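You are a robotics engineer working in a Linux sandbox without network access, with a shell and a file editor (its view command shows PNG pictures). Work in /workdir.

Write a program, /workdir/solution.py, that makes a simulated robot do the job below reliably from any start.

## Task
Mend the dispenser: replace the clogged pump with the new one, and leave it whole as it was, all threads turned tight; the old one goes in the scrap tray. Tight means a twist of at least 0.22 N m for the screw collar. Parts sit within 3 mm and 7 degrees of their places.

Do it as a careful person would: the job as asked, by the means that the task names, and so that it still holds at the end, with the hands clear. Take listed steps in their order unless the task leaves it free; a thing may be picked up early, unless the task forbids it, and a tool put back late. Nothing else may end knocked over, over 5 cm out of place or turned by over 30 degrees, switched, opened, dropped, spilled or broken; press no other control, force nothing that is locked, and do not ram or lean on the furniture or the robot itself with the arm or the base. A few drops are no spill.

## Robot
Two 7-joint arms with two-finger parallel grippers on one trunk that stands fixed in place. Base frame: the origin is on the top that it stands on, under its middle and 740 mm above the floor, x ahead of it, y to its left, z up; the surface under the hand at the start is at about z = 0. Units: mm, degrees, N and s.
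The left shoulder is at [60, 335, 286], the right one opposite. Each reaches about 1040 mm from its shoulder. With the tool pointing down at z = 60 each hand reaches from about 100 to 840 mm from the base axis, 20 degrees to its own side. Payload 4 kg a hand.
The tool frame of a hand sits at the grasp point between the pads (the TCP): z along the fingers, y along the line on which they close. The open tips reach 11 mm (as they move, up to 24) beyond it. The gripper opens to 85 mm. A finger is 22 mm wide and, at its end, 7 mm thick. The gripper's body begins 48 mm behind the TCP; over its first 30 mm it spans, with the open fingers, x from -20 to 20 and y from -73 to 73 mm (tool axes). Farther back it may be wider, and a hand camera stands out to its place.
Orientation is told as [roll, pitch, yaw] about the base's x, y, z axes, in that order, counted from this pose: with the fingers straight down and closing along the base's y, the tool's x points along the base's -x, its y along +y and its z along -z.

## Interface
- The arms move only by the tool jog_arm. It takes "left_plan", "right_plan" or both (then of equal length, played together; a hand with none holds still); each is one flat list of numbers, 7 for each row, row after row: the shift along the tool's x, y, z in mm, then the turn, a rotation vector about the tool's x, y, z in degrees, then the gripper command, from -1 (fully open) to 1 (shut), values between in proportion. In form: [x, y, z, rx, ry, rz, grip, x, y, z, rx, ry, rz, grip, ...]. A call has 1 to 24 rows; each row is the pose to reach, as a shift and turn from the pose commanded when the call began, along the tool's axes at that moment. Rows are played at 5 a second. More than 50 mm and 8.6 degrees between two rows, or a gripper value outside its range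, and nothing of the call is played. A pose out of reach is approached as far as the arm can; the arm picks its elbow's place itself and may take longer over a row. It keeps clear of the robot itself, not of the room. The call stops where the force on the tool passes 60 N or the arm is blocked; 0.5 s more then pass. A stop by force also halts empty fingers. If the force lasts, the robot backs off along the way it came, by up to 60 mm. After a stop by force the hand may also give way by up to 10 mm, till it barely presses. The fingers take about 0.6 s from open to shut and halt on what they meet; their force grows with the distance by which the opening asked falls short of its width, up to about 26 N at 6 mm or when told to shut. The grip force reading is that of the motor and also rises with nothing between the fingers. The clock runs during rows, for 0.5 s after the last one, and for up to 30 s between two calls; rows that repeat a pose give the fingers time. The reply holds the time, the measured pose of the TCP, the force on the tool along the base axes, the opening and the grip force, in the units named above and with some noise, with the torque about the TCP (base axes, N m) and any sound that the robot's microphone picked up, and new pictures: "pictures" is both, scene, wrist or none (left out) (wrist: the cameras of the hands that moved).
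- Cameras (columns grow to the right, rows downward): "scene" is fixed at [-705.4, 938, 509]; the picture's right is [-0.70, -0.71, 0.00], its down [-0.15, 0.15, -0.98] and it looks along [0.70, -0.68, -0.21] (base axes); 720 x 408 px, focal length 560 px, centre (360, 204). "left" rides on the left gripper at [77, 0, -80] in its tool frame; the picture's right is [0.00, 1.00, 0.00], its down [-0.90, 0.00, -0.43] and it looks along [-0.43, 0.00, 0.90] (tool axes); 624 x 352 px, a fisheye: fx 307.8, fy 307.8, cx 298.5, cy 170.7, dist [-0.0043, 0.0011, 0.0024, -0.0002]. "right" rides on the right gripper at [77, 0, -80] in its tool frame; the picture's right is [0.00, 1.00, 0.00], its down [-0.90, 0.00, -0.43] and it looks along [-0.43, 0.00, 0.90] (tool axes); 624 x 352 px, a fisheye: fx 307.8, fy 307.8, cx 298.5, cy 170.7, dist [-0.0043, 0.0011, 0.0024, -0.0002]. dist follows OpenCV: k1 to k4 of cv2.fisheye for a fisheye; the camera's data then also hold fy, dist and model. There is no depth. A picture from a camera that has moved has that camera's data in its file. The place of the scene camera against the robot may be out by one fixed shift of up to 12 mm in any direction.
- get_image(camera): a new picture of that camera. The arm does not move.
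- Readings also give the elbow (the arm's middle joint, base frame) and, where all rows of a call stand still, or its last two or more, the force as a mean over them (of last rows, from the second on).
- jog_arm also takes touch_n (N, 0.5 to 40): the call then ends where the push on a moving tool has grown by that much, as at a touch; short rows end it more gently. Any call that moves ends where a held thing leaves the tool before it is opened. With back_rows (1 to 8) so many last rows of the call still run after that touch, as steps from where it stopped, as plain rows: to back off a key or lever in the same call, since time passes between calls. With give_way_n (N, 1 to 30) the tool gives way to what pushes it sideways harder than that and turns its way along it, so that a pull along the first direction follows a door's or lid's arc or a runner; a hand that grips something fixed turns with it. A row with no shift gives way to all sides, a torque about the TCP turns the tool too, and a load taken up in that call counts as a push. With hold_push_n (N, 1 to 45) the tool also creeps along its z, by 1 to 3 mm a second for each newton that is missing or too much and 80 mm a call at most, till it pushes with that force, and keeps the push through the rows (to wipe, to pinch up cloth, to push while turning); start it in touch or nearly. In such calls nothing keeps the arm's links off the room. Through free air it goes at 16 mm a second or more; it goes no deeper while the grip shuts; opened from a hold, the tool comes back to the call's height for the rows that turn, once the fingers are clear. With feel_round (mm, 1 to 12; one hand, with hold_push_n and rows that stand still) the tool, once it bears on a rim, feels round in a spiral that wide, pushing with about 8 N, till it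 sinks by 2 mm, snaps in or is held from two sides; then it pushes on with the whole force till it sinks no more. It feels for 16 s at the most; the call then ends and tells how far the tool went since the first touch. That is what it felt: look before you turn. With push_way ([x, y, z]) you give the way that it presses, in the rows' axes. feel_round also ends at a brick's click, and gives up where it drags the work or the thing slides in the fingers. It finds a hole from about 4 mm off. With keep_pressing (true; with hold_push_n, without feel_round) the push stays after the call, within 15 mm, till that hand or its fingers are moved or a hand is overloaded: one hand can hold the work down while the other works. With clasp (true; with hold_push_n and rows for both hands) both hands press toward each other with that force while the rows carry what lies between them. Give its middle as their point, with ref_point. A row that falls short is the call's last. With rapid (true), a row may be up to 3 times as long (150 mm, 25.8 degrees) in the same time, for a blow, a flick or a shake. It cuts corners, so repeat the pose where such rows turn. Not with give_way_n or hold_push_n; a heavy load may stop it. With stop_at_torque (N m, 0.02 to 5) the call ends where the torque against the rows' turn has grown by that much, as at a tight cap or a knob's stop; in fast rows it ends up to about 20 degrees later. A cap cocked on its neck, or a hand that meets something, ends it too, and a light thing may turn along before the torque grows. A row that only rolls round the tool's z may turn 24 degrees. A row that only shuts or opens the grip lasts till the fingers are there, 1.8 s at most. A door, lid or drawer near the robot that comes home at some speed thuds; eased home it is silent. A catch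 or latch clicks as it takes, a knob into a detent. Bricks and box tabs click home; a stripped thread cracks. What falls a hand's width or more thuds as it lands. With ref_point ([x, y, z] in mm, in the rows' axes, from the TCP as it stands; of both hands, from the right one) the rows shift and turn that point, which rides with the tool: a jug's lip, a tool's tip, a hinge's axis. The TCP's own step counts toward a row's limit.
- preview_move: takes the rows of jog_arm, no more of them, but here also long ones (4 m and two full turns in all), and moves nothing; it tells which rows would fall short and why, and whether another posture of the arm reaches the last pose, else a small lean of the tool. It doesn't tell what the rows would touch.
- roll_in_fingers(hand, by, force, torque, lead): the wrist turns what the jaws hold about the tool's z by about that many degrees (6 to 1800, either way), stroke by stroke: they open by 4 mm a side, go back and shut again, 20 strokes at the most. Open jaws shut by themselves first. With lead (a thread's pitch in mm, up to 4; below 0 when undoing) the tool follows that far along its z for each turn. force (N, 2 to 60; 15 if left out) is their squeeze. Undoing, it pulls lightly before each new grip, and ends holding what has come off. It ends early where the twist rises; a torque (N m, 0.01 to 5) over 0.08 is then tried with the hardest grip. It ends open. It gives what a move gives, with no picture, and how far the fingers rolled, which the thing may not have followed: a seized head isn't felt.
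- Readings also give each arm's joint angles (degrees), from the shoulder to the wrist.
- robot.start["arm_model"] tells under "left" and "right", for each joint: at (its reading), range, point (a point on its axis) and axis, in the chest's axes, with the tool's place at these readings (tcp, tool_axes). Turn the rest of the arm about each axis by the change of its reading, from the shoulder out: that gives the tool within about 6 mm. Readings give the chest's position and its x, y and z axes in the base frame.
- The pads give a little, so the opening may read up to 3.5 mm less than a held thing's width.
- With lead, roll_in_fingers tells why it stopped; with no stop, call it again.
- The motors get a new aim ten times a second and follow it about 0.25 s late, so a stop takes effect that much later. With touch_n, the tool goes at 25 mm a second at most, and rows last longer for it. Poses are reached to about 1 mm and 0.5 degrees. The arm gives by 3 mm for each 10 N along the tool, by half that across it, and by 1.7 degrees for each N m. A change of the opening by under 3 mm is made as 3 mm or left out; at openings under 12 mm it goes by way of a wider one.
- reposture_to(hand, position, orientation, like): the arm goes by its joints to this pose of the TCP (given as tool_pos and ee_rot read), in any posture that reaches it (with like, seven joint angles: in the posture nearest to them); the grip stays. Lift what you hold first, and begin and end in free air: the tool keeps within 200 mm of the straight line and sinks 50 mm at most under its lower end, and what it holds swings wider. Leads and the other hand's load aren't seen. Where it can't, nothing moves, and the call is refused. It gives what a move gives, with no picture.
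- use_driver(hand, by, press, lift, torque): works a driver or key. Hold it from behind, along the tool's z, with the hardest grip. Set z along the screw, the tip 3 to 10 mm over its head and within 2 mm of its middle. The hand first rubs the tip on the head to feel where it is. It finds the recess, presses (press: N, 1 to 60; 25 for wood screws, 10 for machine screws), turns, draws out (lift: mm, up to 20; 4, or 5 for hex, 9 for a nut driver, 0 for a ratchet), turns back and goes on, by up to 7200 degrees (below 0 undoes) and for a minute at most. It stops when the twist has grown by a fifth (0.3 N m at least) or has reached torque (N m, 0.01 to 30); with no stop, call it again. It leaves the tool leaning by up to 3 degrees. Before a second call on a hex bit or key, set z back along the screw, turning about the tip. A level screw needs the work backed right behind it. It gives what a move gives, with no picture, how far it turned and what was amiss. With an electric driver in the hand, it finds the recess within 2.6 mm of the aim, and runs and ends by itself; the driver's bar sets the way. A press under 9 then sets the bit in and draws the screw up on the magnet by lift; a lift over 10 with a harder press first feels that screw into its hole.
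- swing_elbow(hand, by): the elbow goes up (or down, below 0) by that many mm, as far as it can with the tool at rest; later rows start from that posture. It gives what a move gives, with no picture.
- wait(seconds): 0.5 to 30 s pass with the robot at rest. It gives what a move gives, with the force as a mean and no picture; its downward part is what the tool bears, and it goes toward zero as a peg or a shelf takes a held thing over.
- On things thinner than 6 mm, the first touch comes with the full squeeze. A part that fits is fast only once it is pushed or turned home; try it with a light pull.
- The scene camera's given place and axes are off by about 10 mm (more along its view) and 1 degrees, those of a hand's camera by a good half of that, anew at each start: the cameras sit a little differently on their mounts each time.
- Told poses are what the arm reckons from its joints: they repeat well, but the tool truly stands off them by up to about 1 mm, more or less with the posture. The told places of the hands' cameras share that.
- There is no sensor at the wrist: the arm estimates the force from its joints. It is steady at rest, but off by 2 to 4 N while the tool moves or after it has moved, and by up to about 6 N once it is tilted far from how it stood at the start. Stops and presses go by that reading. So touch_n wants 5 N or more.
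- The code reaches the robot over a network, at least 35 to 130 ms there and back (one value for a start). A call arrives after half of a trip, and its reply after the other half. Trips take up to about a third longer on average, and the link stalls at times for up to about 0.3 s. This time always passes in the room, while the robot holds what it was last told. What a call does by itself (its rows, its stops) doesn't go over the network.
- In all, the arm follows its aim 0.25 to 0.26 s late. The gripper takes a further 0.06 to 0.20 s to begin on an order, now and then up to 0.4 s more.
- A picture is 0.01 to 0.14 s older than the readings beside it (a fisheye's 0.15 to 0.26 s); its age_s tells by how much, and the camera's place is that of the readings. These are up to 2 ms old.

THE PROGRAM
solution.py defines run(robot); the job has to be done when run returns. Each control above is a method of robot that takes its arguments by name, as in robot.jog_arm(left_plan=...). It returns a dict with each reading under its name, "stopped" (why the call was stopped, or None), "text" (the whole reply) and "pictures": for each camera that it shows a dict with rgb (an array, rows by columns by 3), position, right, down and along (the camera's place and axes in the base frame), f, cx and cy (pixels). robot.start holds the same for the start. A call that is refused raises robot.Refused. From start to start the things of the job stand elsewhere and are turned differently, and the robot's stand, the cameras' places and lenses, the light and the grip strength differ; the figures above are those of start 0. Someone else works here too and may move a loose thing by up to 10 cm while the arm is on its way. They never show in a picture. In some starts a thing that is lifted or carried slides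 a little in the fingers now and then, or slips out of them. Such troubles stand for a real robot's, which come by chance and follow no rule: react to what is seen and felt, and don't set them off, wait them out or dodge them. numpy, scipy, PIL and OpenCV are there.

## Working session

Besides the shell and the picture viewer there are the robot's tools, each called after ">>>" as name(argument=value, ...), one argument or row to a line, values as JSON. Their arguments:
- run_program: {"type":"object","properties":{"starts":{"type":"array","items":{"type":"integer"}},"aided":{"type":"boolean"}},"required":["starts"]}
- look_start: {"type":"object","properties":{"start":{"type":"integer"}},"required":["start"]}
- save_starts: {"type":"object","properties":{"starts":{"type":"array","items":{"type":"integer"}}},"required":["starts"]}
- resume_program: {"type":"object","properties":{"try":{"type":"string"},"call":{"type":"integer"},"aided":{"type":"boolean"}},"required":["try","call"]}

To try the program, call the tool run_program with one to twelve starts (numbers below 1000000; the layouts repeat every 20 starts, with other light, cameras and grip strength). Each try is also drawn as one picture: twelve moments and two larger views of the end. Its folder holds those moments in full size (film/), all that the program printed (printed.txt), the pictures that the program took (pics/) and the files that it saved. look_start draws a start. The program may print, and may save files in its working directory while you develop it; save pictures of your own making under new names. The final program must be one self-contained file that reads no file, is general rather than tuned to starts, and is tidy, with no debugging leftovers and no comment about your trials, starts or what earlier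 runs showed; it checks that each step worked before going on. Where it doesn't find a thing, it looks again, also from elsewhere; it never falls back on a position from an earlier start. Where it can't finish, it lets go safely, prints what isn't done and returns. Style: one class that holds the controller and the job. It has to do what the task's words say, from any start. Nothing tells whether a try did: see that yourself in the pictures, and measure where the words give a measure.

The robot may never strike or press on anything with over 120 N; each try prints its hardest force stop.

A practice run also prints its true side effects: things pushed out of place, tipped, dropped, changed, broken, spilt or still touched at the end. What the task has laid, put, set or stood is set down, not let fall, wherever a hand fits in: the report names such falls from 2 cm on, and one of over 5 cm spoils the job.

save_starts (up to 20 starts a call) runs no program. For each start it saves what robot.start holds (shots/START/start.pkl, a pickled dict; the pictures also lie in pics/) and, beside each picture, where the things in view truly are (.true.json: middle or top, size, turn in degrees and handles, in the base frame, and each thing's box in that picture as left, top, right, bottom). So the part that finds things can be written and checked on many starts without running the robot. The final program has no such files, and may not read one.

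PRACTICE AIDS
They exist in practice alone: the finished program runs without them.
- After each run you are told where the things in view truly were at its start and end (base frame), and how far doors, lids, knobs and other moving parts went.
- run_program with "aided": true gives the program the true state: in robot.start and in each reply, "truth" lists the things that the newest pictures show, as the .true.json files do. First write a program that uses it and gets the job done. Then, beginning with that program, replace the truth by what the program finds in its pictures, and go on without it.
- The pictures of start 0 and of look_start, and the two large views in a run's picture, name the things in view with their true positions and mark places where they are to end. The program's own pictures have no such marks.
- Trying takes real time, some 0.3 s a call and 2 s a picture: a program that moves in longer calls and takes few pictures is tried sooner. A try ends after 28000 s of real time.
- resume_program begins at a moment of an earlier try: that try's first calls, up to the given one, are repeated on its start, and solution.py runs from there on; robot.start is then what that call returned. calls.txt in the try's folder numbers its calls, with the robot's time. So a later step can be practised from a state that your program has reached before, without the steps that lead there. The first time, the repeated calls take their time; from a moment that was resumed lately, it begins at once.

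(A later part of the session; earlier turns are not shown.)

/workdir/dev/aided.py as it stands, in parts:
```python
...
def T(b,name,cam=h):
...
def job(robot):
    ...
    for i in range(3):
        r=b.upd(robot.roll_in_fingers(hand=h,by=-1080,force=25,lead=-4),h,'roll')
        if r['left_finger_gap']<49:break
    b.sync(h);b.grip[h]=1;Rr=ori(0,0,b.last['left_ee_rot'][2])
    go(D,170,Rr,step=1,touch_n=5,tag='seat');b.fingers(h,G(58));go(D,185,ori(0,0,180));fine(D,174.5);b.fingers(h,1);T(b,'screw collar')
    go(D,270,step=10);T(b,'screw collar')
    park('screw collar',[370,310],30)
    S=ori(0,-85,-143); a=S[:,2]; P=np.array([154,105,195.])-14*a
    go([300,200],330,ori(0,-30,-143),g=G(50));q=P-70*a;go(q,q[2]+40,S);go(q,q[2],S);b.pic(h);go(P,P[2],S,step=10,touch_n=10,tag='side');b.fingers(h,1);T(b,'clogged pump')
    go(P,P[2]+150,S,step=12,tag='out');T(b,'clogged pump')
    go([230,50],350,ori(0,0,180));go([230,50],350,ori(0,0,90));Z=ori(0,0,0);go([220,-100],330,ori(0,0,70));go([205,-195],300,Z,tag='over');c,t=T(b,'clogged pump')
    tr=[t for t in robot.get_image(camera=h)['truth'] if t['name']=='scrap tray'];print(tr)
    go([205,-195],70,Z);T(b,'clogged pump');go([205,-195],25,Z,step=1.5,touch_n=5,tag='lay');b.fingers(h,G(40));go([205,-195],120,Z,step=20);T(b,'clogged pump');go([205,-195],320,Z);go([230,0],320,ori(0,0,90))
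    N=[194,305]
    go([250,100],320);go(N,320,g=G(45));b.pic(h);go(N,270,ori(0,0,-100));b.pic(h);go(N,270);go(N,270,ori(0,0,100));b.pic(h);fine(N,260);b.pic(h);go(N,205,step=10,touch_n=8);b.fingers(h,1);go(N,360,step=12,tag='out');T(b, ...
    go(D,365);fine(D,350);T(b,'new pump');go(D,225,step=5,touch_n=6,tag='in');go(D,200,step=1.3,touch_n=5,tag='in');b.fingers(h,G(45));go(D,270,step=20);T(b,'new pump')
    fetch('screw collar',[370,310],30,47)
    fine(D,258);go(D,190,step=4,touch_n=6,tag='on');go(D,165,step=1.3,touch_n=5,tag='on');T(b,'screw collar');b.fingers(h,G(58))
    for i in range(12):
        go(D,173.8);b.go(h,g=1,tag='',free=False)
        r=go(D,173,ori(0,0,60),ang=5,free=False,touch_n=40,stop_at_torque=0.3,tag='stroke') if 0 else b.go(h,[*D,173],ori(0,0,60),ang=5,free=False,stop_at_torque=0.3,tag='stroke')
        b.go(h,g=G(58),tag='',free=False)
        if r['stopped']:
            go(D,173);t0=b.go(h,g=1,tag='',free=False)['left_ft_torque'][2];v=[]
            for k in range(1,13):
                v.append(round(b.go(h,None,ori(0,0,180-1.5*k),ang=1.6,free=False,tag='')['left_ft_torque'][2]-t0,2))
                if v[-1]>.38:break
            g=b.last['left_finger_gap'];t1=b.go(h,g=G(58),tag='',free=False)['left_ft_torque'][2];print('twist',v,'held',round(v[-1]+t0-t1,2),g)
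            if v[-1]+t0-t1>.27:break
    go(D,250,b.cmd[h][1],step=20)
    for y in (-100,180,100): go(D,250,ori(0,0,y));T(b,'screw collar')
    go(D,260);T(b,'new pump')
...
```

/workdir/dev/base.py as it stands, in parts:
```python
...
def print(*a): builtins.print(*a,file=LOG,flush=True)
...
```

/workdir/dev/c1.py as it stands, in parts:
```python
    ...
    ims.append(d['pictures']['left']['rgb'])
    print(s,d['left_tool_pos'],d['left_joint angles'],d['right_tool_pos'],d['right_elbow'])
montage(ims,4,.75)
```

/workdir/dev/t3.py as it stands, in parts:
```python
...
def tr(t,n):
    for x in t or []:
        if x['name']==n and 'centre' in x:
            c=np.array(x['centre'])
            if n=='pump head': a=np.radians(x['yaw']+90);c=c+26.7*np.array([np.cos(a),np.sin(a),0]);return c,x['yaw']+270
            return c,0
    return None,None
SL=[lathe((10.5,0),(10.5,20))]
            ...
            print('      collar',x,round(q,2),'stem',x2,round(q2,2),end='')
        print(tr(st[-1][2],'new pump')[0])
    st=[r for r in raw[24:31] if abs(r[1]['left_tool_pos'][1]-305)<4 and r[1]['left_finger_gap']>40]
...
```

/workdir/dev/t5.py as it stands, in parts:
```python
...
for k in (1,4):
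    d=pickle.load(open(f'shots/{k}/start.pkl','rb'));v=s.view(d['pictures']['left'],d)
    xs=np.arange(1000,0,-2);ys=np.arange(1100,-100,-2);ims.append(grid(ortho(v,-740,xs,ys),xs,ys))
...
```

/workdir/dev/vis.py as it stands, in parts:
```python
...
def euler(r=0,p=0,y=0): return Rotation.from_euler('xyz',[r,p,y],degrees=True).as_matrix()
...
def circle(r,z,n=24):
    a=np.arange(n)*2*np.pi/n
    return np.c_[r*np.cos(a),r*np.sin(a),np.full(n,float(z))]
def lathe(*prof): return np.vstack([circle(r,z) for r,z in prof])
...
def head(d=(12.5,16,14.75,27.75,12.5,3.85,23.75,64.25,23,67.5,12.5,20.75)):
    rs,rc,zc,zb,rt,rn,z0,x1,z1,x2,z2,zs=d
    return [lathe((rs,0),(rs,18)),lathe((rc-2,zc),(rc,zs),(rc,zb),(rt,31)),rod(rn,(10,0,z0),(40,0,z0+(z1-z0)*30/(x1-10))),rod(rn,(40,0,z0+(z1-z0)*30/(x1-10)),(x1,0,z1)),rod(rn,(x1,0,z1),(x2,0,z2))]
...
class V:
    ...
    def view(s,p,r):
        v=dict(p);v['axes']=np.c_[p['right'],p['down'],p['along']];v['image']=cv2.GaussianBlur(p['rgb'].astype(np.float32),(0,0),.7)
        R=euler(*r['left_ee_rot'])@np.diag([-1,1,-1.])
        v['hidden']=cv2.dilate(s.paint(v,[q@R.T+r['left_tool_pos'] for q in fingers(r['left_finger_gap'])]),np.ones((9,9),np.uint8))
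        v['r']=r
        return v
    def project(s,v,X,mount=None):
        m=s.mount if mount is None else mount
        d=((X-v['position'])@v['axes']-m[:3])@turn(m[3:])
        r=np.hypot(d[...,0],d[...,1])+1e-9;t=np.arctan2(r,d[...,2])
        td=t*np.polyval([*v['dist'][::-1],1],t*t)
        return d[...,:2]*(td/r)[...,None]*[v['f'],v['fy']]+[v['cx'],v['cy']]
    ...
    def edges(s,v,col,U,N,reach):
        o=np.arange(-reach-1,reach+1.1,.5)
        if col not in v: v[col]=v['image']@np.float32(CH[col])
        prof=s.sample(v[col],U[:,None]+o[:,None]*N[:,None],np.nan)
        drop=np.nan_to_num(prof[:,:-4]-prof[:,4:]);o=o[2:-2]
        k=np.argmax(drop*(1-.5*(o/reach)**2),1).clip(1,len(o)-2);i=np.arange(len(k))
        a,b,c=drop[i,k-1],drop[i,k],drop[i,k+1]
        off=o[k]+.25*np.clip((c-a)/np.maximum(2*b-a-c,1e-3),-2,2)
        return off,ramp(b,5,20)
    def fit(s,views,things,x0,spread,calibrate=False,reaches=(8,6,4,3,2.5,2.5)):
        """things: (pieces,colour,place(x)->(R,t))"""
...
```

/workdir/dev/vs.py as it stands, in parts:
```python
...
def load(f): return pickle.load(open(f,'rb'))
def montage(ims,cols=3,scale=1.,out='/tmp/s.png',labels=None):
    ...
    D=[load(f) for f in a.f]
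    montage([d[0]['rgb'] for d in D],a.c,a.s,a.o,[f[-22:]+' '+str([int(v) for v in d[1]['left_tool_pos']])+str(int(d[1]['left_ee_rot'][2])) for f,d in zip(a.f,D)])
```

```bash
cd /workdir; sed -i "s/v\['image'\]=cv2.GaussianBlur(p\['rgb'\].astype(np.float32),(0,0),.7)/v['image']=cv2.GaussianBlur(16*np.sqrt(p['rgb'].astype(np.float32)+4),(0,0),.7)/; s/ramp(b,5,20)/ramp(b,3,11)/" dev/vis.py
cat > dev/t2.py <<'E'
import sys;sys.path.insert(0,'dev')
from vs import *
from vis import *
import glob,time
exec(open('dev/t3.py').read().split('for d in sorted')[0])
np.set_printoptions(precision=2,suppress=True,linewidth=200)
M=pickle.load(open('/tmp/M.pkl','rb'))
S=[]
for d in ['runs/013_start%d'%k for k in (6,7,8,9,12,14,15,18)]:
    s=V();s.mount=M[d];raw=[load(f) for f in sorted(glob.glob(d+'/v*.pkl'))];raw=[r for r in raw if 'dist' in r[0]]
    vs=[s.view(*raw[i-1][:2]) for i in (2,3,5,6,7)];ex=[]
    for n in ('screw collar','stroke sleeve','pump head'):
        w=[]
        for r in raw[30:]:
            c,yaw=tr(r[2],n);T=np.array(r[1]['left_tool_pos'])
            if c is None or c[2]>20 or np.linalg.norm((c-T)[:2])>6 or T[2]>100: continue
            w.append(s.view(*r[:2]));cc=[c[0],c[1],yaw,0]
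        ex.append((w[-1:],cc))
    S.append((s,vs,ex,M[d]))
def cost(p,show=False):
    H=head(p[:12]);H[1][-24:,2]=p[16];C=[lathe((p[12],0),(p[12],p[13]),(p[14],p[17]))];c=[];SL=[lathe((p[18],0),(p[18],p[19]))]
    for s,vs,ex,m in S:
        s.mount=m.copy()
        th=[(C,'orange',lambda x:(np.eye(3),np.r_[x[:2],p[15]])),([lathe((10.5,156),(10.5,183)),lathe((6,183),(6,204))],None,lambda x:(np.eye(3),np.r_[x[:2],0])),(H,'orange',lambda x:(euler(0,x[3],x[2]),np.r_[x[:2],203.2]))]
        x,q=s.fit(vs,th,[154,105,180,1.5],[10,10,10,2],True,(6,3,2.5));c.append(np.mean(np.log1p((s.res/.6)**2)))
        for (v,x0),pc,col in zip(ex,(C,SL,H),('orange','black','orange')):
            x2,q2=s.fit(v,[(pc,col,lambda x:(euler(0,0,x[2]),x[[0,1,3]]))],x0,[10,10,10,3],False,(10,5,3,2.5));c.append(.3*np.mean(np.log1p((s.res/.6)**2))+.01*x2[3]**2)
            if show: print('   ',x2-x0,round(q2,2),end='')
        if show: print('\n',x,q)
    return np.mean(c)
p=np.array([12.5,16,14.75,27.75,12.5,3.85,23.75,64.25,23,67.5,12.5,20.75,23.5,15,22.7,136.6,31.4,19,10.5,20])
best=cost(p)
for st in (1,.5,.25,.25,.12):
    for i in range(len(p)):
        for sg in (1,-1):
            for _ in range(3):
                q=p.copy();q[i]+=sg*st;c=cost(q)
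                if c<best:p,best=q,c
                else:break
    print(best,p,flush=True)
cost(p,True)
E
time timeout 550 python3 dev/t2.py
```

```text
0.22177816919962778 [ 12.5   16.    14.75  27.75  12.5    3.85  23.75  64.25  23.    67.5   12.5   20.75  23.5   16.    22.7  136.6   31.4   19.    10.5   19.  ]
0.21738237441112743 [ 12.5   16.    14.25  27.75  12.5    3.85  23.75  64.75  23.    67.    12.    20.75  23.5   16.    22.7  137.1   31.4   18.5   10.5   19.5 ]
0.21522356526962938 [ 12.5   16.    14.25  27.75  12.75   3.85  23.75  64.75  23.    67.    12.25  20.75  23.5   16.    22.95 136.6   31.4   18.5   10.5   19.25]
0.21448728811504392 [ 12.5   16.    14.5   27.75  12.75   3.85  23.75  64.75  23.    67.    12.    20.75  23.5   15.75  22.95 136.6   31.4   18.5   10.5   19.25]
0.21073593979687988 [ 12.5   16.    14.5   27.75  12.75   3.73  23.75  64.87  23.    67.24  12.12  20.75  23.5   15.87  22.95 136.6   31.4   18.38  10.5   19.25]
    [0.19 0.72 0.91 0.72] 0.95    [ 0.01  0.14  2.89 -0.23] 0.82    [-0.54  0.85 -0.08  0.61] 0.94
 [153.87 105.56 180.1    1.56  -3.72   1.79  -4.51   0.69   0.12   0.22] 0.9407256245613098
    [-0.85 -0.24 -1.16  0.09] 0.98    [-0.98  0.62 -0.5   0.19] 0.87    [-1.72  0.06 -0.53 -0.43] 0.97
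 [153.48 105.2  180.09   1.6    2.28   5.    -0.62   0.23  -0.04  -0.16] 0.9329525828361511
    [-0.51  0.38 -0.54  0.49] 0.93    [-0.39  0.18  1.62  0.11] 0.87    [-0.76  1.6   0.48 -0.09] 0.95
 [154.   105.81 180.43   1.53  -0.56  -4.86  -3.56  -0.01   0.04  -0.47] 0.9224992394447327
    [-0.71  0.81  1.14  0.18] 0.95    [-0.22  0.82  0.42 -0.46] 0.85    [-1.04  1.06  0.36 -0.73] 0.95
 [154.36 105.54 179.89   1.75  -3.02  -4.58  -0.5    0.18   0.53  -0.05] 0.8937206864356995
    [ 0.45  0.38 -2.15 -0.03] 0.96    [ 0.27  0.55 -2.43  0.13] 0.81    [ 0.61  1.23  0.11 -0.44] 0.91
 [154.67 104.95 180.23   1.74   9.4   -6.09  -0.05  -0.19  -0.02  -0.35] 0.9696707725524902
    [-0.65  0.23  0.38  1.36] 0.92    [-1.83 -0.31 -1.3   0.02] 0.87    [-1.99 -0.7   0.23 -0.66] 0.94
 [152.63 105.26 180.6    1.36   2.35  -4.66  -7.89  -0.55  -0.3   -1.27] 0.9281113147735596
    [ 1.09 -0.83 -0.2   0.65] 0.96    [ 0.92 -1.54 -0.4  -0.1 ] 0.86    [ 1.23 -1.15  0.1  -0.03] 0.98
 [154.58 103.38 179.87   1.71   2.5    2.16   3.11   0.06  -0.09  -0.01] 0.9289934635162354
    [-1.13  1.67 -0.13 -0.1 ] 0.94    [-1.08  1.26  1.05 -0.64] 0.83    [-1.43  1.75 -0.04 -0.67] 0.95
 [153.46 105.9  179.99   1.47  -2.82   3.38  -7.84  -0.5    0.22   0.01] 0.8884585499763489
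real	1m51.104s
user	1m50.544s
sys	0m0.345s
```

```bash
cd /workdir
cat > dev/main.py <<'E'
"""Replace the clogged pump of the dispenser with the new one.

The left arm does the job, guided by its hand camera. Lengths are in mm and angles in degrees.
A pose is [x, y, z, roll, pitch, yaw] in the base frame. In the hand's own frame, as used here,
the fingers point along -z and close along y, and the camera stands out towards -x.
"""
import cv2
import numpy as np
from scipy.ndimage import distance_transform_edt, map_coordinates
from scipy.spatial.transform import Rotation


def rotation(pose):
    return Rotation.from_euler("xyz", pose[-3:], degrees=True).as_matrix()


def turn(vector):
    return Rotation.from_rotvec(vector, degrees=True).as_matrix()


def turn_between(a, b):
    return Rotation.from_matrix(a.T @ b).as_rotvec(degrees=True)


def at(xy, z, yaw=0, roll=0, pitch=0):
    return np.array([xy[0], xy[1], z, roll, pitch, yaw], float)


def placed(points, pose):
    return points @ rotation(pose).T + pose[:3]


def raised(pose, by):
    return pose + [0, 0, by, 0, 0, 0]


def backed(pose, by):
    return np.r_[placed(np.array([0, 0, by]), pose), pose[3:]]


def tilt(pose):
    return np.degrees(np.arccos(np.clip(rotation(pose)[2, 2], -1, 1)))


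def apart(a, b):
    return np.hypot(a[0] - b[0], a[1] - b[1])


def wrap(angle):
    return (angle + 180) % 360 - 180


def ramp(value, zero, one):
    return np.clip((value - zero) / (one - zero), 0, 1)


def lathe(*profile):
    a = np.radians(np.arange(0, 360, 15))
    return np.vstack([np.c_[r * np.cos(a), r * np.sin(a), np.full(len(a), z)] for r, z in profile])


def rod(radius, a, b):
    way = np.subtract(b, a)
    body = lathe((radius, 0), (radius, np.linalg.norm(way)))
    return body @ turn([0, np.degrees(np.arctan2(way[0], way[2])), 0]).T + a


def box(xs, ys, zs):
    return np.array([[x, y, z] for x in xs for y in ys for z in zs], float)


HEAD, SLEEVE, COLLAR, OLD, NEW = "pump head", "stroke sleeve", "screw collar", "clogged pump", "new pump"

# Shapes are lists of convex pieces. A pump's origin lies under its flange, that of the others in their foot.
PUMP = [lathe((4, -125), (4, -95)), lathe((4, -95), (4, -66)), lathe((4, -70), (11, -58), (11, 0)),
        lathe((17, 0), (17, 3)), lathe((10.5, 3), (10.5, 14)), lathe((6, 14), (6, 72))]
FLANGE, STEM_END = lathe((17, 3)), lathe((5.8, 72))
COLLAR_HOLE = lathe((11.5, 17.5))

# width: between the pads; grip: height of the TCP over the origin; seat: height of the origin in the
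# dispenser; rests: (roll, pitch) in which the part can lie on the bench.
PARTS = {
    HEAD: dict(colour="orange", width=32, grip=33.5, seat=203.5, rests=[(0, 0), (80, 8), (-80, 8), (180, 0)],
               shape=[lathe((12.5, 0), (12.5, 18)), lathe((14, 14.5), (16, 20.7), (16, 27.7), (12.7, 31.4)),
                      rod(3.75, (10, 0, 23.7), (40, 0, 23.3)), rod(3.75, (40, 0, 23.3), (65, 0, 23)),
                      rod(3.75, (65, 0, 23), (67.2, 0, 12))]),
    SLEEVE: dict(colour="black", width=21, grip=27, seat=163, rests=[(0, 0), (0, 90)],
                 shape=[lathe((10.5, 0), (10.5, 19.5))]),
    COLLAR: dict(colour="orange", width=46.5, grip=29.5, seat=136.6, rests=[(0, 0), (180, 0), (0, 90)],
                 shape=[lathe((23.5, 0), (23.5, 16), (23, 18.5))]),
    OLD: dict(colour="ochre", width=12, grip=63, seat=149, rests=[(0, 84)], shape=PUMP),
    NEW: dict(colour="white", width=12, grip=63, seat=149, rests=[(0, 84)], shape=PUMP),
}
STEM_TOP = 221          # height of the stem's end in the dispenser
STAND_TOP = 142         # height of the plate in which the new pump hangs
THREAD_PITCH = 4
THREAD_LENGTH = 8
TRAY = (130, 60, 32)    # half length, half width, height
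TIGHT = 0.3             # N m; the 0.22 asked for, with a margin for the torque reading

# Weights of red, green and blue under which a colour is brighter than what lies around it.
CONTRAST = {"orange": (1, -1.6, 0.6), "hole": (-1, 1.6, -0.6), "black": (-0.6, 0, 0),
            "white": (-1.5, 0, 1.8), "ochre": (0, 1, -1.2)}

WORK_YAW = 180          # the camera looks back at the robot, with the bright bench filling its picture
READY_POSTURE = [0, 0, -20, 95, 0, 85, -20]
STATIONS = [at((x, y), 420, WORK_YAW) for x, y in ((380, 230), (200, 230), (200, -50), (340, -50))]
MORE_STATIONS = [at((300, 120), 400, 250), at((220, 250), 400, 110), at((200, -130), 400, 110)]
ROBOT = [(at((-40, 0), 0), 110, 50, 800), (at((60, 332), 0), 50, 50, 350), (at((60, -332), 0), 50, 50, 350)]
TOOL_AXES = np.diag([-1.0, 1.0, -1.0])

CELL = 2.5
GRID = np.stack(np.meshgrid(np.arange(-150, 700, CELL), np.arange(-600, 650, CELL), indexing="ij"), -1)


class DispenserRepair:
    """The arm's controller, its sight and the job. A step that goes wrong raises RuntimeError."""

    def __init__(self, robot):
        self.robot = robot
        self.reading = dict(robot.start)
        self.hand = np.r_[self.reading["left_tool_pos"], self.reading["left_ee_rot"]]
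        self.aim = self.hand[:3], rotation(self.hand)   # the pose that the robot takes as commanded
        self.opening = 85
        self.mount = np.zeros(6)    # correction of the camera's place: shift and turn in its own axes
        self.where = {}             # last known pose of each part
        self.held = None            # name of the part in the fingers
        self.hold = None            # its pose in the hand's frame
        self.dispenser = self.stand = self.tray = None
        self.bench_margin = self.tall_distance = None

    # ---------------------------------------------------------------- moving

    def note(self, reply):
        """Take in a reply. The hand's yaw is counted on through full turns, as the wrist is."""
        wrist_turn = reply["left_joint angles"][6] - self.reading["left_joint angles"][6]
        expected = self.hand[5] - wrist_turn
        self.reading.update(reply)
        self.hand = np.r_[reply["left_tool_pos"], reply["left_ee_rot"]]
        self.hand[5] = expected + wrap(self.hand[5] - expected)
        self.aim = self.hand[:3], rotation(self.hand)
        return reply["stopped"]

    def jog(self, poses, **options):
        """Play poses as the rows of one call; returns why it stopped, or None."""
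        position, axes = self.aim
        grip = 1 - 2 * self.opening / 85
        rows = [np.r_[(p[:3] - position) @ axes @ TOOL_AXES, turn_between(axes, rotation(p)) @ TOOL_AXES, grip]
                for p in poses]
        stopped = self.note(self.robot.jog_arm(left_plan=np.ravel(rows).tolist(), **options))
        end = poses[-1]
        if not stopped and np.linalg.norm(self.hand[:3] - end[:3]) < 4:
            # Only a part of the miss is made up for in the next call: all of it would overshoot.
            self.hand[5] = end[5] + wrap(self.hand[5] - end[5])
            self.aim = (end[:3] + 0.4 * (self.hand[:3] - end[:3]),
                        rotation(end) @ turn(0.4 * turn_between(rotation(end), rotation(self.hand))))
        if self.held and not self.grips(self.held):
            name, self.held = self.held, None
            self.where[name] = at(placed(self.hold[:3], self.hand), 0)
            raise RuntimeError(f"the {name} left the fingers")
        return stopped

    def stay(self, rows=2, **options):
        """A call whose rows stand still, so that only the fingers or the options act."""
        aim = self.aim
        row = [0, 0, 0, 0, 0, 0, 1 - 2 * self.opening / 85]
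        if not self.note(self.robot.jog_arm(left_plan=row * rows, **options)) and not options:
            self.aim = aim

    def slide(self, goal, step, swing=7, **options):
        """Go straight towards goal, by step mm and swing degrees a row; returns why it stopped, or None."""
        way = goal - self.hand
        count = int(np.ceil(max(np.linalg.norm(way[:3]) / step, np.linalg.norm(way[3:]) / swing, 1)))
        poses = [self.hand + way * (k + 1) / count for k in range(count)]
        for first in range(0, count, 24):
            stopped = self.jog(poses[first:first + 24], **options)
            if stopped:
                return stopped
        return None

    def move(self, goal, step=35):
        """A move through free air, which has to arrive."""
        stopped = self.slide(goal, step)
        if stopped or np.linalg.norm(self.hand[:3] - goal[:3]) > 8:
            raise RuntimeError(f"the hand did not reach {np.round(goal[:3])}: {stopped or 'out of reach'}")

    def settle(self, goal):
        for _ in range(3):
            self.move(goal, 10)
            if apart(self.hand, goal) < 0.35:
                break

    def lower(self, z, step=1.3, force=5):
        """Go straight down until the TCP is at height z; True if it touched something first."""
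        return bool(self.slide(np.r_[self.aim[0][:2], z, self.hand[3:]], step, touch_n=force))

    def fingers(self, opening):
        self.opening = opening
        self.stay()

    def gap(self):
        return self.reading["left_finger_gap"]

    def twist(self):
        return self.reading["left_ft_torque"][2]

    def grips(self, name):
        return self.gap() > 3

    def route(self, start, goal):
        """Waypoints up, across with the hand upright, and down; no higher than the things in the way ask."""
        upright = np.array([1, 1, 1, 0, 0, 1])
        corners = [start, start * upright, goal * upright, goal]
        floor = max(start[2], goal[2])
        corners = [raised(c, floor - c[2]) for c in corners]
        body = self.body(self.gap())
        swept = np.vstack([placed(body, a + (b - a) * share) for a, b in zip(corners, corners[1:])
                           for share in np.linspace(0, 1, 2 + int(np.abs(b - a).max() / 12))])
        lift = max(range(0, 420, 5), key=lambda z: min(self.clearance(swept + [0, 0, z], True), 14) - 0.005 * z)
        return [raised(c, lift) for c in corners] + [goal]

    def travel(self, goal):
        for waypoint in self.route(self.hand, goal):
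            if np.abs(waypoint - self.hand).max() > 2.5:
                self.move(waypoint, 15 if self.held else 35)

    def reaches(self, goals):
        """Whether the arm can travel to these poses one after the other."""
        poses = [self.hand]
        for goal in goals:
            for waypoint in self.route(poses[-1], goal):
                start, pieces = poses[-1], 1 + int(abs(waypoint[5] - poses[-1][5]) / 90)
                if np.abs(waypoint - start).max() > 2.5:
                    poses += [start + (waypoint - start) * (k + 1) / pieces for k in range(pieces)]
        position, axes = self.aim
        rows = [np.r_[(p[:3] - position) @ axes @ TOOL_AXES, turn_between(axes, rotation(p)) @ TOOL_AXES, 0]
                for p in poses[-24:]]
        return "short" not in self.robot.preview_move(left_plan=np.ravel(rows).tolist())["text"]

    # ---------------------------------------------------------------- keeping clear

    @staticmethod
    def tip(gap):
        """How far the fingertips reach beyond the TCP."""
        return np.interp(gap, [21, 32, 47, 60, 85], [24.3, 23.4, 21.4, 19.1, 11])

    def finger_pieces(self, gap):
        end, side = -self.tip(gap), gap / 2
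        pieces = [box((-11, 11), (side, side + 7), (end, end + 19, end + 38)),
                  np.vstack([box((-7, 7), (side + 7, side + 12), [end + 22]),
                             box((-13, 13), (side + 7, side + 24), [end + 48])]),
                  np.vstack([box((-20, 20), (side + 4, side + 32), [end + 50]), box((-20, 20), (8, 40, 73), [75])])]
        return pieces + [piece * [1, -1, 1] for piece in pieces]

    def body(self, gap):
        """Points on the fingers, wrist, camera and load, in the hand's frame."""
        wrist = lathe((40, 80), (40, 115), *[(48, z) for z in range(150, 340, 35)])[::2]
        points = self.finger_pieces(gap) + [wrist, box((-100, -75, -50), (-25, 0, 25), (65, 110))]
        if self.held:
            points += [placed(piece[::3], self.hold) for piece in PARTS[self.held]["shape"]]
        return np.vstack(points)

    def blocks(self, leave_out=None):
        """The known things as upright blocks: (pose, half length, half width, height)."""
        blocks = list(ROBOT)
        if self.dispenser is not None:
            blocks += [(self.dispenser, 70, 70, 10), (self.dispenser, 57, 57, 36), (self.dispenser, 46, 46, 150),
                       (self.stand, 42, 42, STAND_TOP), (self.tray, *TRAY)]
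        for name, pose in self.where.items():
            if name not in (self.held, leave_out):
                for piece in PARTS[name]["shape"]:
                    points = placed(piece, pose * [0, 0, 1, 1, 1, 0])
                    low, high = points.min(0), points.max(0)
                    middle = placed((low + high) / 2, at(pose, 0, pose[5]))
                    blocks.append((at(middle, 0, pose[5]), *(high - low)[:2] / 2, high[2]))
        return blocks

    @staticmethod
    def beside(points, pose, half_length, half_width):
        """Level distance of points from a block, below zero inside it."""
        out = np.abs((points[..., :2] - pose[:2]) @ rotation(pose)[:2, :2]) - [half_length, half_width]
        return np.linalg.norm(np.maximum(out, 0), axis=-1) + np.minimum(out.max(-1), 0)

    @staticmethod
    def mapped(chart, points):
        cells = np.clip((points[..., :2] - GRID[0, 0]) / CELL + 0.5, 0, np.subtract(chart.shape, 1)).astype(int)
        return chart[cells[..., 0], cells[..., 1]]

    def clearance(self, points, bench=False, leave_out=None):
        """Least distance of the points from the things around, below zero if they are inside one."""
        least = points[:, 2].min() if bench else np.inf
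        if self.tall_distance is not None:
            least = min(least, np.maximum(self.mapped(self.tall_distance, points), points[:, 2] - 280).min())
        for *block, height in self.blocks(leave_out):
            low = points[points[:, 2] < height + min(least, 40)]
            if len(low):
                least = min(least, np.maximum(self.beside(low, *block), low[:, 2] - height).min())
        return min(least, 40)

    def chart_bench(self, views):
        """Chart where the bench is bare, and where something tall stands or nothing is known."""
        seen = {colour: np.nanmax([self.from_above(v, colour, 0) for v in views] + [0 * GRID[..., 0]], 0) > 0.5
                for colour in ("wood", "white", "grey")}
        bare = cv2.medianBlur(np.uint8(seen["wood"]), 9) > 0
        tall = np.uint8(distance_transform_edt(~bare & ~seen["grey"]) * CELL > 70)
        white = cv2.morphologyEx(np.uint8(seen["white"] & ~bare), cv2.MORPH_OPEN, np.ones((5, 5), np.uint8))
        for *block, _ in self.blocks():
            distance = self.beside(GRID, *block)
            bare[distance < 0] = False
            white[distance < 25] = 0
        for contour in cv2.findContours(white, cv2.RETR_EXTERNAL, cv2.CHAIN_APPROX_SIMPLE)[0]:
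            if cv2.contourArea(contour) * CELL ** 2 > 50 ** 2:
                cv2.fillConvexPoly(tall, np.int32(cv2.boxPoints(cv2.minAreaRect(contour))), 1)
        self.bench_margin = distance_transform_edt(bare) * CELL
        self.tall_distance = (distance_transform_edt(1 - tall) - distance_transform_edt(tall)) * CELL

    # ---------------------------------------------------------------- seeing

    def look(self):
        aim = self.aim
        self.note(self.robot.wait(seconds=0.5))
        self.aim = aim
        return self.prepare(self.robot.get_image(camera="left")["pictures"]["left"])

    def prepare(self, picture):
        view = dict(picture, axes=np.c_[picture["right"], picture["down"], picture["along"]])
        rgb = cv2.GaussianBlur(np.float32(picture["rgb"]), (0, 0), 0.7)
        view["tones"] = 16 * np.sqrt(rgb + 4)
        fingers = np.zeros(rgb.shape[:2], np.uint8)
        for piece in self.finger_pieces(self.gap()):
            cv2.fillConvexPoly(fingers, cv2.convexHull(np.int32(self.project(view, placed(piece, self.hand)))), 1)
        view["fingers"] = cv2.dilate(fingers, np.ones((11, 11), np.uint8))
        red, green, blue = cv2.split(rgb)
        warmth = (red - blue) / (red + 20)
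        wood_warmth = max(np.percentile(warmth[red >= np.median(red)], 60), 0.1)
        view["orange"] = ramp((red - 1.6 * green + 0.6 * blue) / (red + 20), 0.12, 0.22)
        view["ochre"] = ramp((green - blue) / (red + 20) - 0.6 * wood_warmth, 0.1, 0.18)
        view["black"] = ramp(red, 125, 85) * ramp(red - blue, 45, 25)
        view["white"] = ramp(warmth / wood_warmth, 0.7, 0.4) * ramp(red, 120, 160)
        view["grey"] = ramp(red - blue, 52, 38) * ramp(red, 215, 190) * ramp(red, 60, 80)
        view["wood"] = (ramp(warmth / wood_warmth, 0.5, 0.75) * ramp(red, 140, 175)
                        * (1 - view["orange"]) * (1 - view["grey"]))
        return view

    def project(self, view, points, mount=None):
        mount = self.mount if mount is None else mount
        rays = ((points - view["position"]) @ view["axes"] - mount[:3]) @ turn(mount[3:])
        across = np.hypot(rays[..., 0], rays[..., 1]) + 1e-9
        angle = np.arctan2(across, rays[..., 2])
        radius = angle * np.polyval([*view["dist"][::-1], 1], angle ** 2)
        return rays[..., :2] * (radius / across)[..., None] * [view["f"], view["fy"]] + [view["cx"], view["cy"]]

    @staticmethod
    def sample(image, pixels, outside):
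        return map_coordinates(image, [pixels[..., 1], pixels[..., 0]], order=1, cval=outside)

    def from_above(self, view, colour, z):
        """How much each cell of the grid shows this colour at height z; NaN where the view doesn't tell."""
        pixels = self.project(view, np.dstack([GRID, np.full(GRID.shape[:2], z)]))
        return self.sample(np.where(view["fingers"], np.nan, view[colour]), pixels, np.nan)

    def merged(self, views, colour, z):
        charts = np.array([self.from_above(view, colour, z) for view in views])
        return np.float32(np.nansum(charts, 0) / np.maximum(np.isfinite(charts).sum(0), 1))

    @staticmethod
    def match(inside, around, pieces):
        """Chart of how well the pieces, set on each cell, cover `inside` and are ringed by `around`."""
        half = int(np.abs(np.vstack(pieces)[:, :2]).max() / CELL) + 7
        core = np.zeros((2 * half + 1, 2 * half + 1), np.uint8)
        for piece in pieces:
            cv2.fillConvexPoly(core, cv2.convexHull(np.int32(piece[:, 1::-1] / CELL + half + 0.5)), 1)
        ring = np.abs(distance_transform_edt(1 - core) - 3.5) < 1.5
        return (cv2.filter2D(inside, -1, np.float32(core / core.sum()))
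                * cv2.filter2D(around, -1, np.float32(ring / ring.sum())))

    @staticmethod
    def peak(chart):
        cell = np.unravel_index(np.argmax(chart), chart.shape)
        return chart[cell], GRID[cell]

    def outline(self, view, pieces, pose, cover):
        """Visible points of a shape's outline: in its own frame, as pixels, and their outward normals."""
        hulls, points, normals = [], [], []
        for index, solid in enumerate([placed(piece, pose) for piece in pieces] + cover):
            pixels = self.project(view, solid)
            order = cv2.convexHull(np.float32(pixels), returnPoints=False)[:, 0]
            solid, pixels = solid[order], pixels[order]
            sides = np.roll(pixels, -1, 0) - pixels
            lengths = np.linalg.norm(sides, axis=1) + 1e-9
            outward = np.c_[sides[:, 1], -sides[:, 0]] / lengths[:, None]
            hulls.append((outward, (pixels * outward).sum(1)))
            if index < len(pieces):
                ends = np.r_[0, np.cumsum(lengths)]
                along = np.arange(0, ends[-1], 2.5)
                side = np.searchsorted(ends, along, "right") - 1
                share = (along - ends[side]) / lengths[side]
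                points.append(solid[side] + share[:, None] * (np.roll(solid, -1, 0) - solid)[side])
                normals.append(outward[side])
        points, normals = np.vstack(points), np.vstack(normals)
        pixels = self.project(view, points)
        visible = self.sample(view["fingers"], pixels, 1) == 0
        for outward, limits in hulls:
            visible &= ((pixels + 1.5 * normals) @ outward.T - limits).max(1) > 0
        return (points[visible] - pose[:3]) @ rotation(pose), pixels[visible], normals[visible]

    def edges(self, view, colour, pixels, normals, reach):
        """Where along each normal the colour ends, and how clearly (0 to 1)."""
        steps = np.arange(-reach - 1, reach + 1.1, 0.5)
        contrast = view["tones"] @ np.float32(CONTRAST[colour])
        profiles = self.sample(contrast, pixels[:, None] + steps[:, None] * normals[:, None], np.nan)
        falls, steps = np.nan_to_num(profiles[:, :-4] - profiles[:, 4:]), steps[2:-2]
        best = np.argmax(falls * (1 - 0.5 * (steps / reach) ** 2), 1).clip(1, len(steps) - 2)
        before, fall, after = (falls[np.arange(len(best)), best + k] for k in (-1, 0, 1))
        offsets = steps[best] + 0.25 * np.clip((after - before) / np.maximum(2 * fall - before - after, 1e-3), -2, 2)
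        return pixels + offsets[:, None] * normals, ramp(fall, 3, 11)

    def fit(self, views, model, guess, spread, reaches=(12, 8, 5, 4, 3, 2.5)):
        """Fit unknowns to the edges in the views; returns them and the share of the outline found in each view.

        model(unknowns) gives the camera's correction and a list of (pieces, colour, pose, cover).
        """
        guess, stiffness = np.array(guess, float), 2 / np.square(spread)
        unknowns = guess.copy()
        for reach in reaches:
            self.mount, shapes = model(unknowns)
            marks, weights, sources = [], [], []
            for number, view in enumerate(views):
                for index, (pieces, colour, pose, cover) in enumerate(shapes):
                    points, pixels, normals = self.outline(view, pieces, pose, cover)
                    found, clearness = self.edges(view, colour, pixels, normals, reach)
                    marks.append((view, index, points, found, normals))
                    weights += list(clearness)
                    sources += [number] * len(points)

            def misses(values):
                mount, moved = model(values)
                return np.concatenate([((self.project(v, placed(p, moved[i][2]), mount) - edge) * n).sum(1)
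                                       for v, i, p, edge, n in marks])

            miss = misses(unknowns)
            slopes = np.array([(misses(unknowns + d) - miss) / 0.05 for d in 0.05 * np.eye(len(guess))])
            change = np.zeros(len(guess))
            for _ in range(5):
                trust = weights / (1 + ((miss + change @ slopes) / (reach / 4)) ** 2)
                change = np.linalg.solve(slopes * trust @ slopes.T + np.diag(stiffness),
                                         -slopes @ (trust * miss) - stiffness * (unknowns - guess))
            unknowns = unknowns + change
        hits, sources = weights * (np.abs(miss + change @ slopes) < 1.5), np.array(sources, int)
        counts = np.bincount(sources, minlength=len(views))
        return unknowns, np.bincount(sources, hits, len(views)) / np.maximum(counts, 15)

    def fit_part(self, name, views, guess):
        """Refine a part's pose; returns it and how much of its outline the least convinced view shows."""
        part = PARTS[name]
        top = placed(np.vstack(part["shape"]), guess)[:, 2].max()
        cover = []
        for other, pose in self.where.items():
            solids = [placed(piece, pose) for piece in PARTS[other]["shape"]]
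            if other not in (name, self.held) and self.on_dispenser(pose) and self.on_dispenser(guess):
                cover += [s for s in solids if s[:, 2].max() > top - 3 or PARTS[other]["colour"] == part["colour"]]

        def model(pose):
            if name in (OLD, NEW) and tilt(guess) < 20:
                # Of a hanging pump only the faces that look up stand out.
                shapes = [([STEM_END], part["colour"], pose, [])]
                if not self.on_dispenser(guess):
                    shapes.append(([FLANGE], part["colour"], pose, [placed(piece, pose) for piece in PUMP[4:]]))
                return self.mount, shapes
            hole = [([COLLAR_HOLE], "hole", pose, [])] if name == COLLAR and not cover else []
            return self.mount, [(part["shape"], part["colour"], pose, cover)] + hole

        lean = 6 if 20 < tilt(guess) < 160 else 0.7 if name == HEAD else 0.01
        pose, shown = self.fit(views, model, guess, [15, 15, 4, lean, lean, 20])
        return pose, shown.min()

    def on_dispenser(self, pose):
        return apart(pose, self.dispenser) < 10 and pose[2] > 120

    def lying_guesses(self, name, views):
        """Rough poses on the bench at which the views show something like this part."""
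        part, guesses = PARTS[name], []
        for roll, pitch in part["rests"]:
            heights = placed(np.vstack(part["shape"]), at((0, 0), 0, 0, roll, pitch))[:, 2]
            level = heights.mean() - heights.min()
            inside = self.merged(views, part["colour"], level)
            around = self.merged(views, "wood", level) if name in (SLEEVE, NEW) else 1 - inside
            yaws = np.arange(0, 360, 10 if name in (OLD, NEW) else 15 if pitch or name == HEAD else 360)
            charts = np.array([self.match(inside, around, [placed(piece, at((0, 0), 0, yaw, roll, pitch))
                                                           for piece in part["shape"]]) for yaw in yaws])
            for _ in range(3):
                turned, *cell = np.unravel_index(np.argmax(charts), charts.shape)
                if charts[(turned, *cell)] < 0.2:
                    break
                guesses.append(at(GRID[tuple(cell)], -heights.min(), yaws[turned], roll, pitch))
                near = np.linalg.norm(GRID - GRID[tuple(cell)], axis=-1) < 25
                charts[(np.abs(wrap(yaws - yaws[turned])) < 50)[:, None, None] & near] = 0
        return guesses

    def recognise(self, name, views):
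        """The part's pose if the views show it: where it was, on the dispenser, in the stand or on the bench."""
        pose, shown = self.fit_part(name, views, self.where[name])
        if shown > 0.8:
            return pose
        seat = PARTS[name]["seat"]
        heights = [seat] if name in (OLD, NEW) else np.linspace(seat, STEM_TOP, 4)
        guesses = [at(self.dispenser, z, self.dispenser[5]) for z in heights] + self.lying_guesses(name, views)
        if name == NEW:
            guesses.append(at(self.stand, STAND_TOP))
        fits = [(pose, shown + 0.05)] + [self.fit_part(name, views, guess) for guess in guesses]
        pose, shown = max(fits, key=lambda fit: fit[1])
        return pose if shown > 0.55 else None

    def spot_dispenser(self, views):
        collar = self.match(self.merged(views, "orange", 150), self.merged(views, "white", 135), [lathe((23, 0))])
        orange = self.merged(views, "orange", 230)
        score, xy = self.peak(collar * self.match(orange, 1 - orange, [lathe((16, 0))]))
        if score < 0.1:
            return None
        nozzle = box(np.arange(30, 65, 2.5), (-5, 0, 5), [0])
        return at(xy, 0, max(range(0, 360, 2), key=lambda yaw: self.mapped(orange, placed(nozzle, at(xy, 0, yaw))).sum()))

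    def spot_stand(self, views):
        z = STAND_TOP + 3
        flange = self.match(self.merged(views, "white", z), self.merged(views, "wood", z), [lathe((15, 0))])
        stem = cv2.blur(self.merged(views, "white", STAND_TOP + 72), (5, 5))
        score, xy = self.peak(flange * (0.5 + stem))
        return at(xy, 0) if score > 0.3 else None

    def spot_tray(self, views):
        wood, grey = self.merged(views, "wood", TRAY[2]), self.merged(views, "grey", TRAY[2] / 2)
        rim = box((-TRAY[0], TRAY[0]), (-TRAY[1], TRAY[1]), [0])
        peaks = {yaw: self.peak(self.match((1 - wood + grey) / 2, wood, [placed(rim, at((0, 0), 0, yaw))]))
                 for yaw in range(-90, 90, 5)}
        yaw = max(peaks, key=lambda y: peaks[y][0])
        return at(peaks[yaw][1], 0, yaw) if peaks[yaw][0] > 0.45 else None
E
cat > dev/off.py <<'E'
import sys;sys.path.insert(0,'dev')
from vs import *
import glob,time,types
exec(open('dev/main.py').read())
np.set_printoptions(precision=1,suppress=True,linewidth=220)
def raws(d): return [r for r in (load(f) for f in sorted(glob.glob(d+'/v*.pkl'))) if 'dist' in r[0]]
def mk(raw): return DispenserRepair(types.SimpleNamespace(start=raw[0][1]))
def vw(s,r):
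    s.reading.update(r[1]);s.hand=np.r_[r[1]['left_tool_pos'],r[1]['left_ee_rot']];return s.prepare(r[0])
def draw(s,v,name,pose,col=(0,255,0),im=None):
    im=v['rgb'].copy() if im is None else im
    for u in s.outline(v,PARTS[name]['shape'],pose,[])[1]: cv2.circle(im,(int(u[0]+.5),int(u[1]+.5)),0,col,-1)
    return im
E
cat > dev/t6.py <<'E'
exec(open('dev/off.py').read())
M=pickle.load(open('/tmp/M.pkl','rb'));ims=[]
for d in sorted(M):
    raw=raws(d);s=mk(raw);vs=[vw(s,r) for r in raw[:4]]
    pk=s.peak;L=[]
    def peak(c):
        a=pk(c);c=c.copy();c[np.linalg.norm(GRID-a[1],axis=-1)<60]=0;b=pk(c);L.append((a[0],b[0],b[1]));return a
    s.peak=peak;t=time.time()
    s.dispenser=s.spot_dispenser(vs);s.mount=M[d];s.stand=s.spot_stand(vs);s.tray=s.spot_tray(vs)
    print(d[-8:],s.dispenser,s.stand,s.tray,['%.2f/%.2f %s'%l for l in (L[0],L[1],max(L[2:],key=lambda l:l[0]))],round(time.time()-t,1))
    s.chart_bench(vs)
    ims.append(np.dstack([s.tall_distance<0,np.clip(s.bench_margin/100,0,.7)+.3*(s.bench_margin>0),0*s.bench_margin])[::-1,::-1])
montage(ims,4,.9)
E
python3 dev/t6.py
```

```text
_start11 [157.5 100.    0.    0.    0.  180. ] [192.5 307.5   0.    0.    0.    0. ] [  67.5 -242.5    0.     0.     0.   -85. ] ['0.41/0.01 [ 422.5 -267.5]', '0.80/0.39 [  52.5 -282.5]', '0.48/0.38 [ 215. -145.]'] 1.2
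_start12 [150.  112.5   0.    0.    0.  178. ] [195. 305.   0.   0.   0.   0.] None ['0.41/0.03 [ 410. -245.]', '0.79/0.36 [  52.5 -280. ]', '0.43/0.35 [ 205.  -162.5]'] 1.1Traceback (most recent call last):
  File "/workdir/dev/t6.py", line 11, in <module>
    s.chart_bench(vs)
    ~~~~~~~~~~~~~^^^^
  File "<string>", line 308, in chart_bench
  File "<string>", line 281, in beside
TypeError: 'NoneType' object is not subscriptable
```

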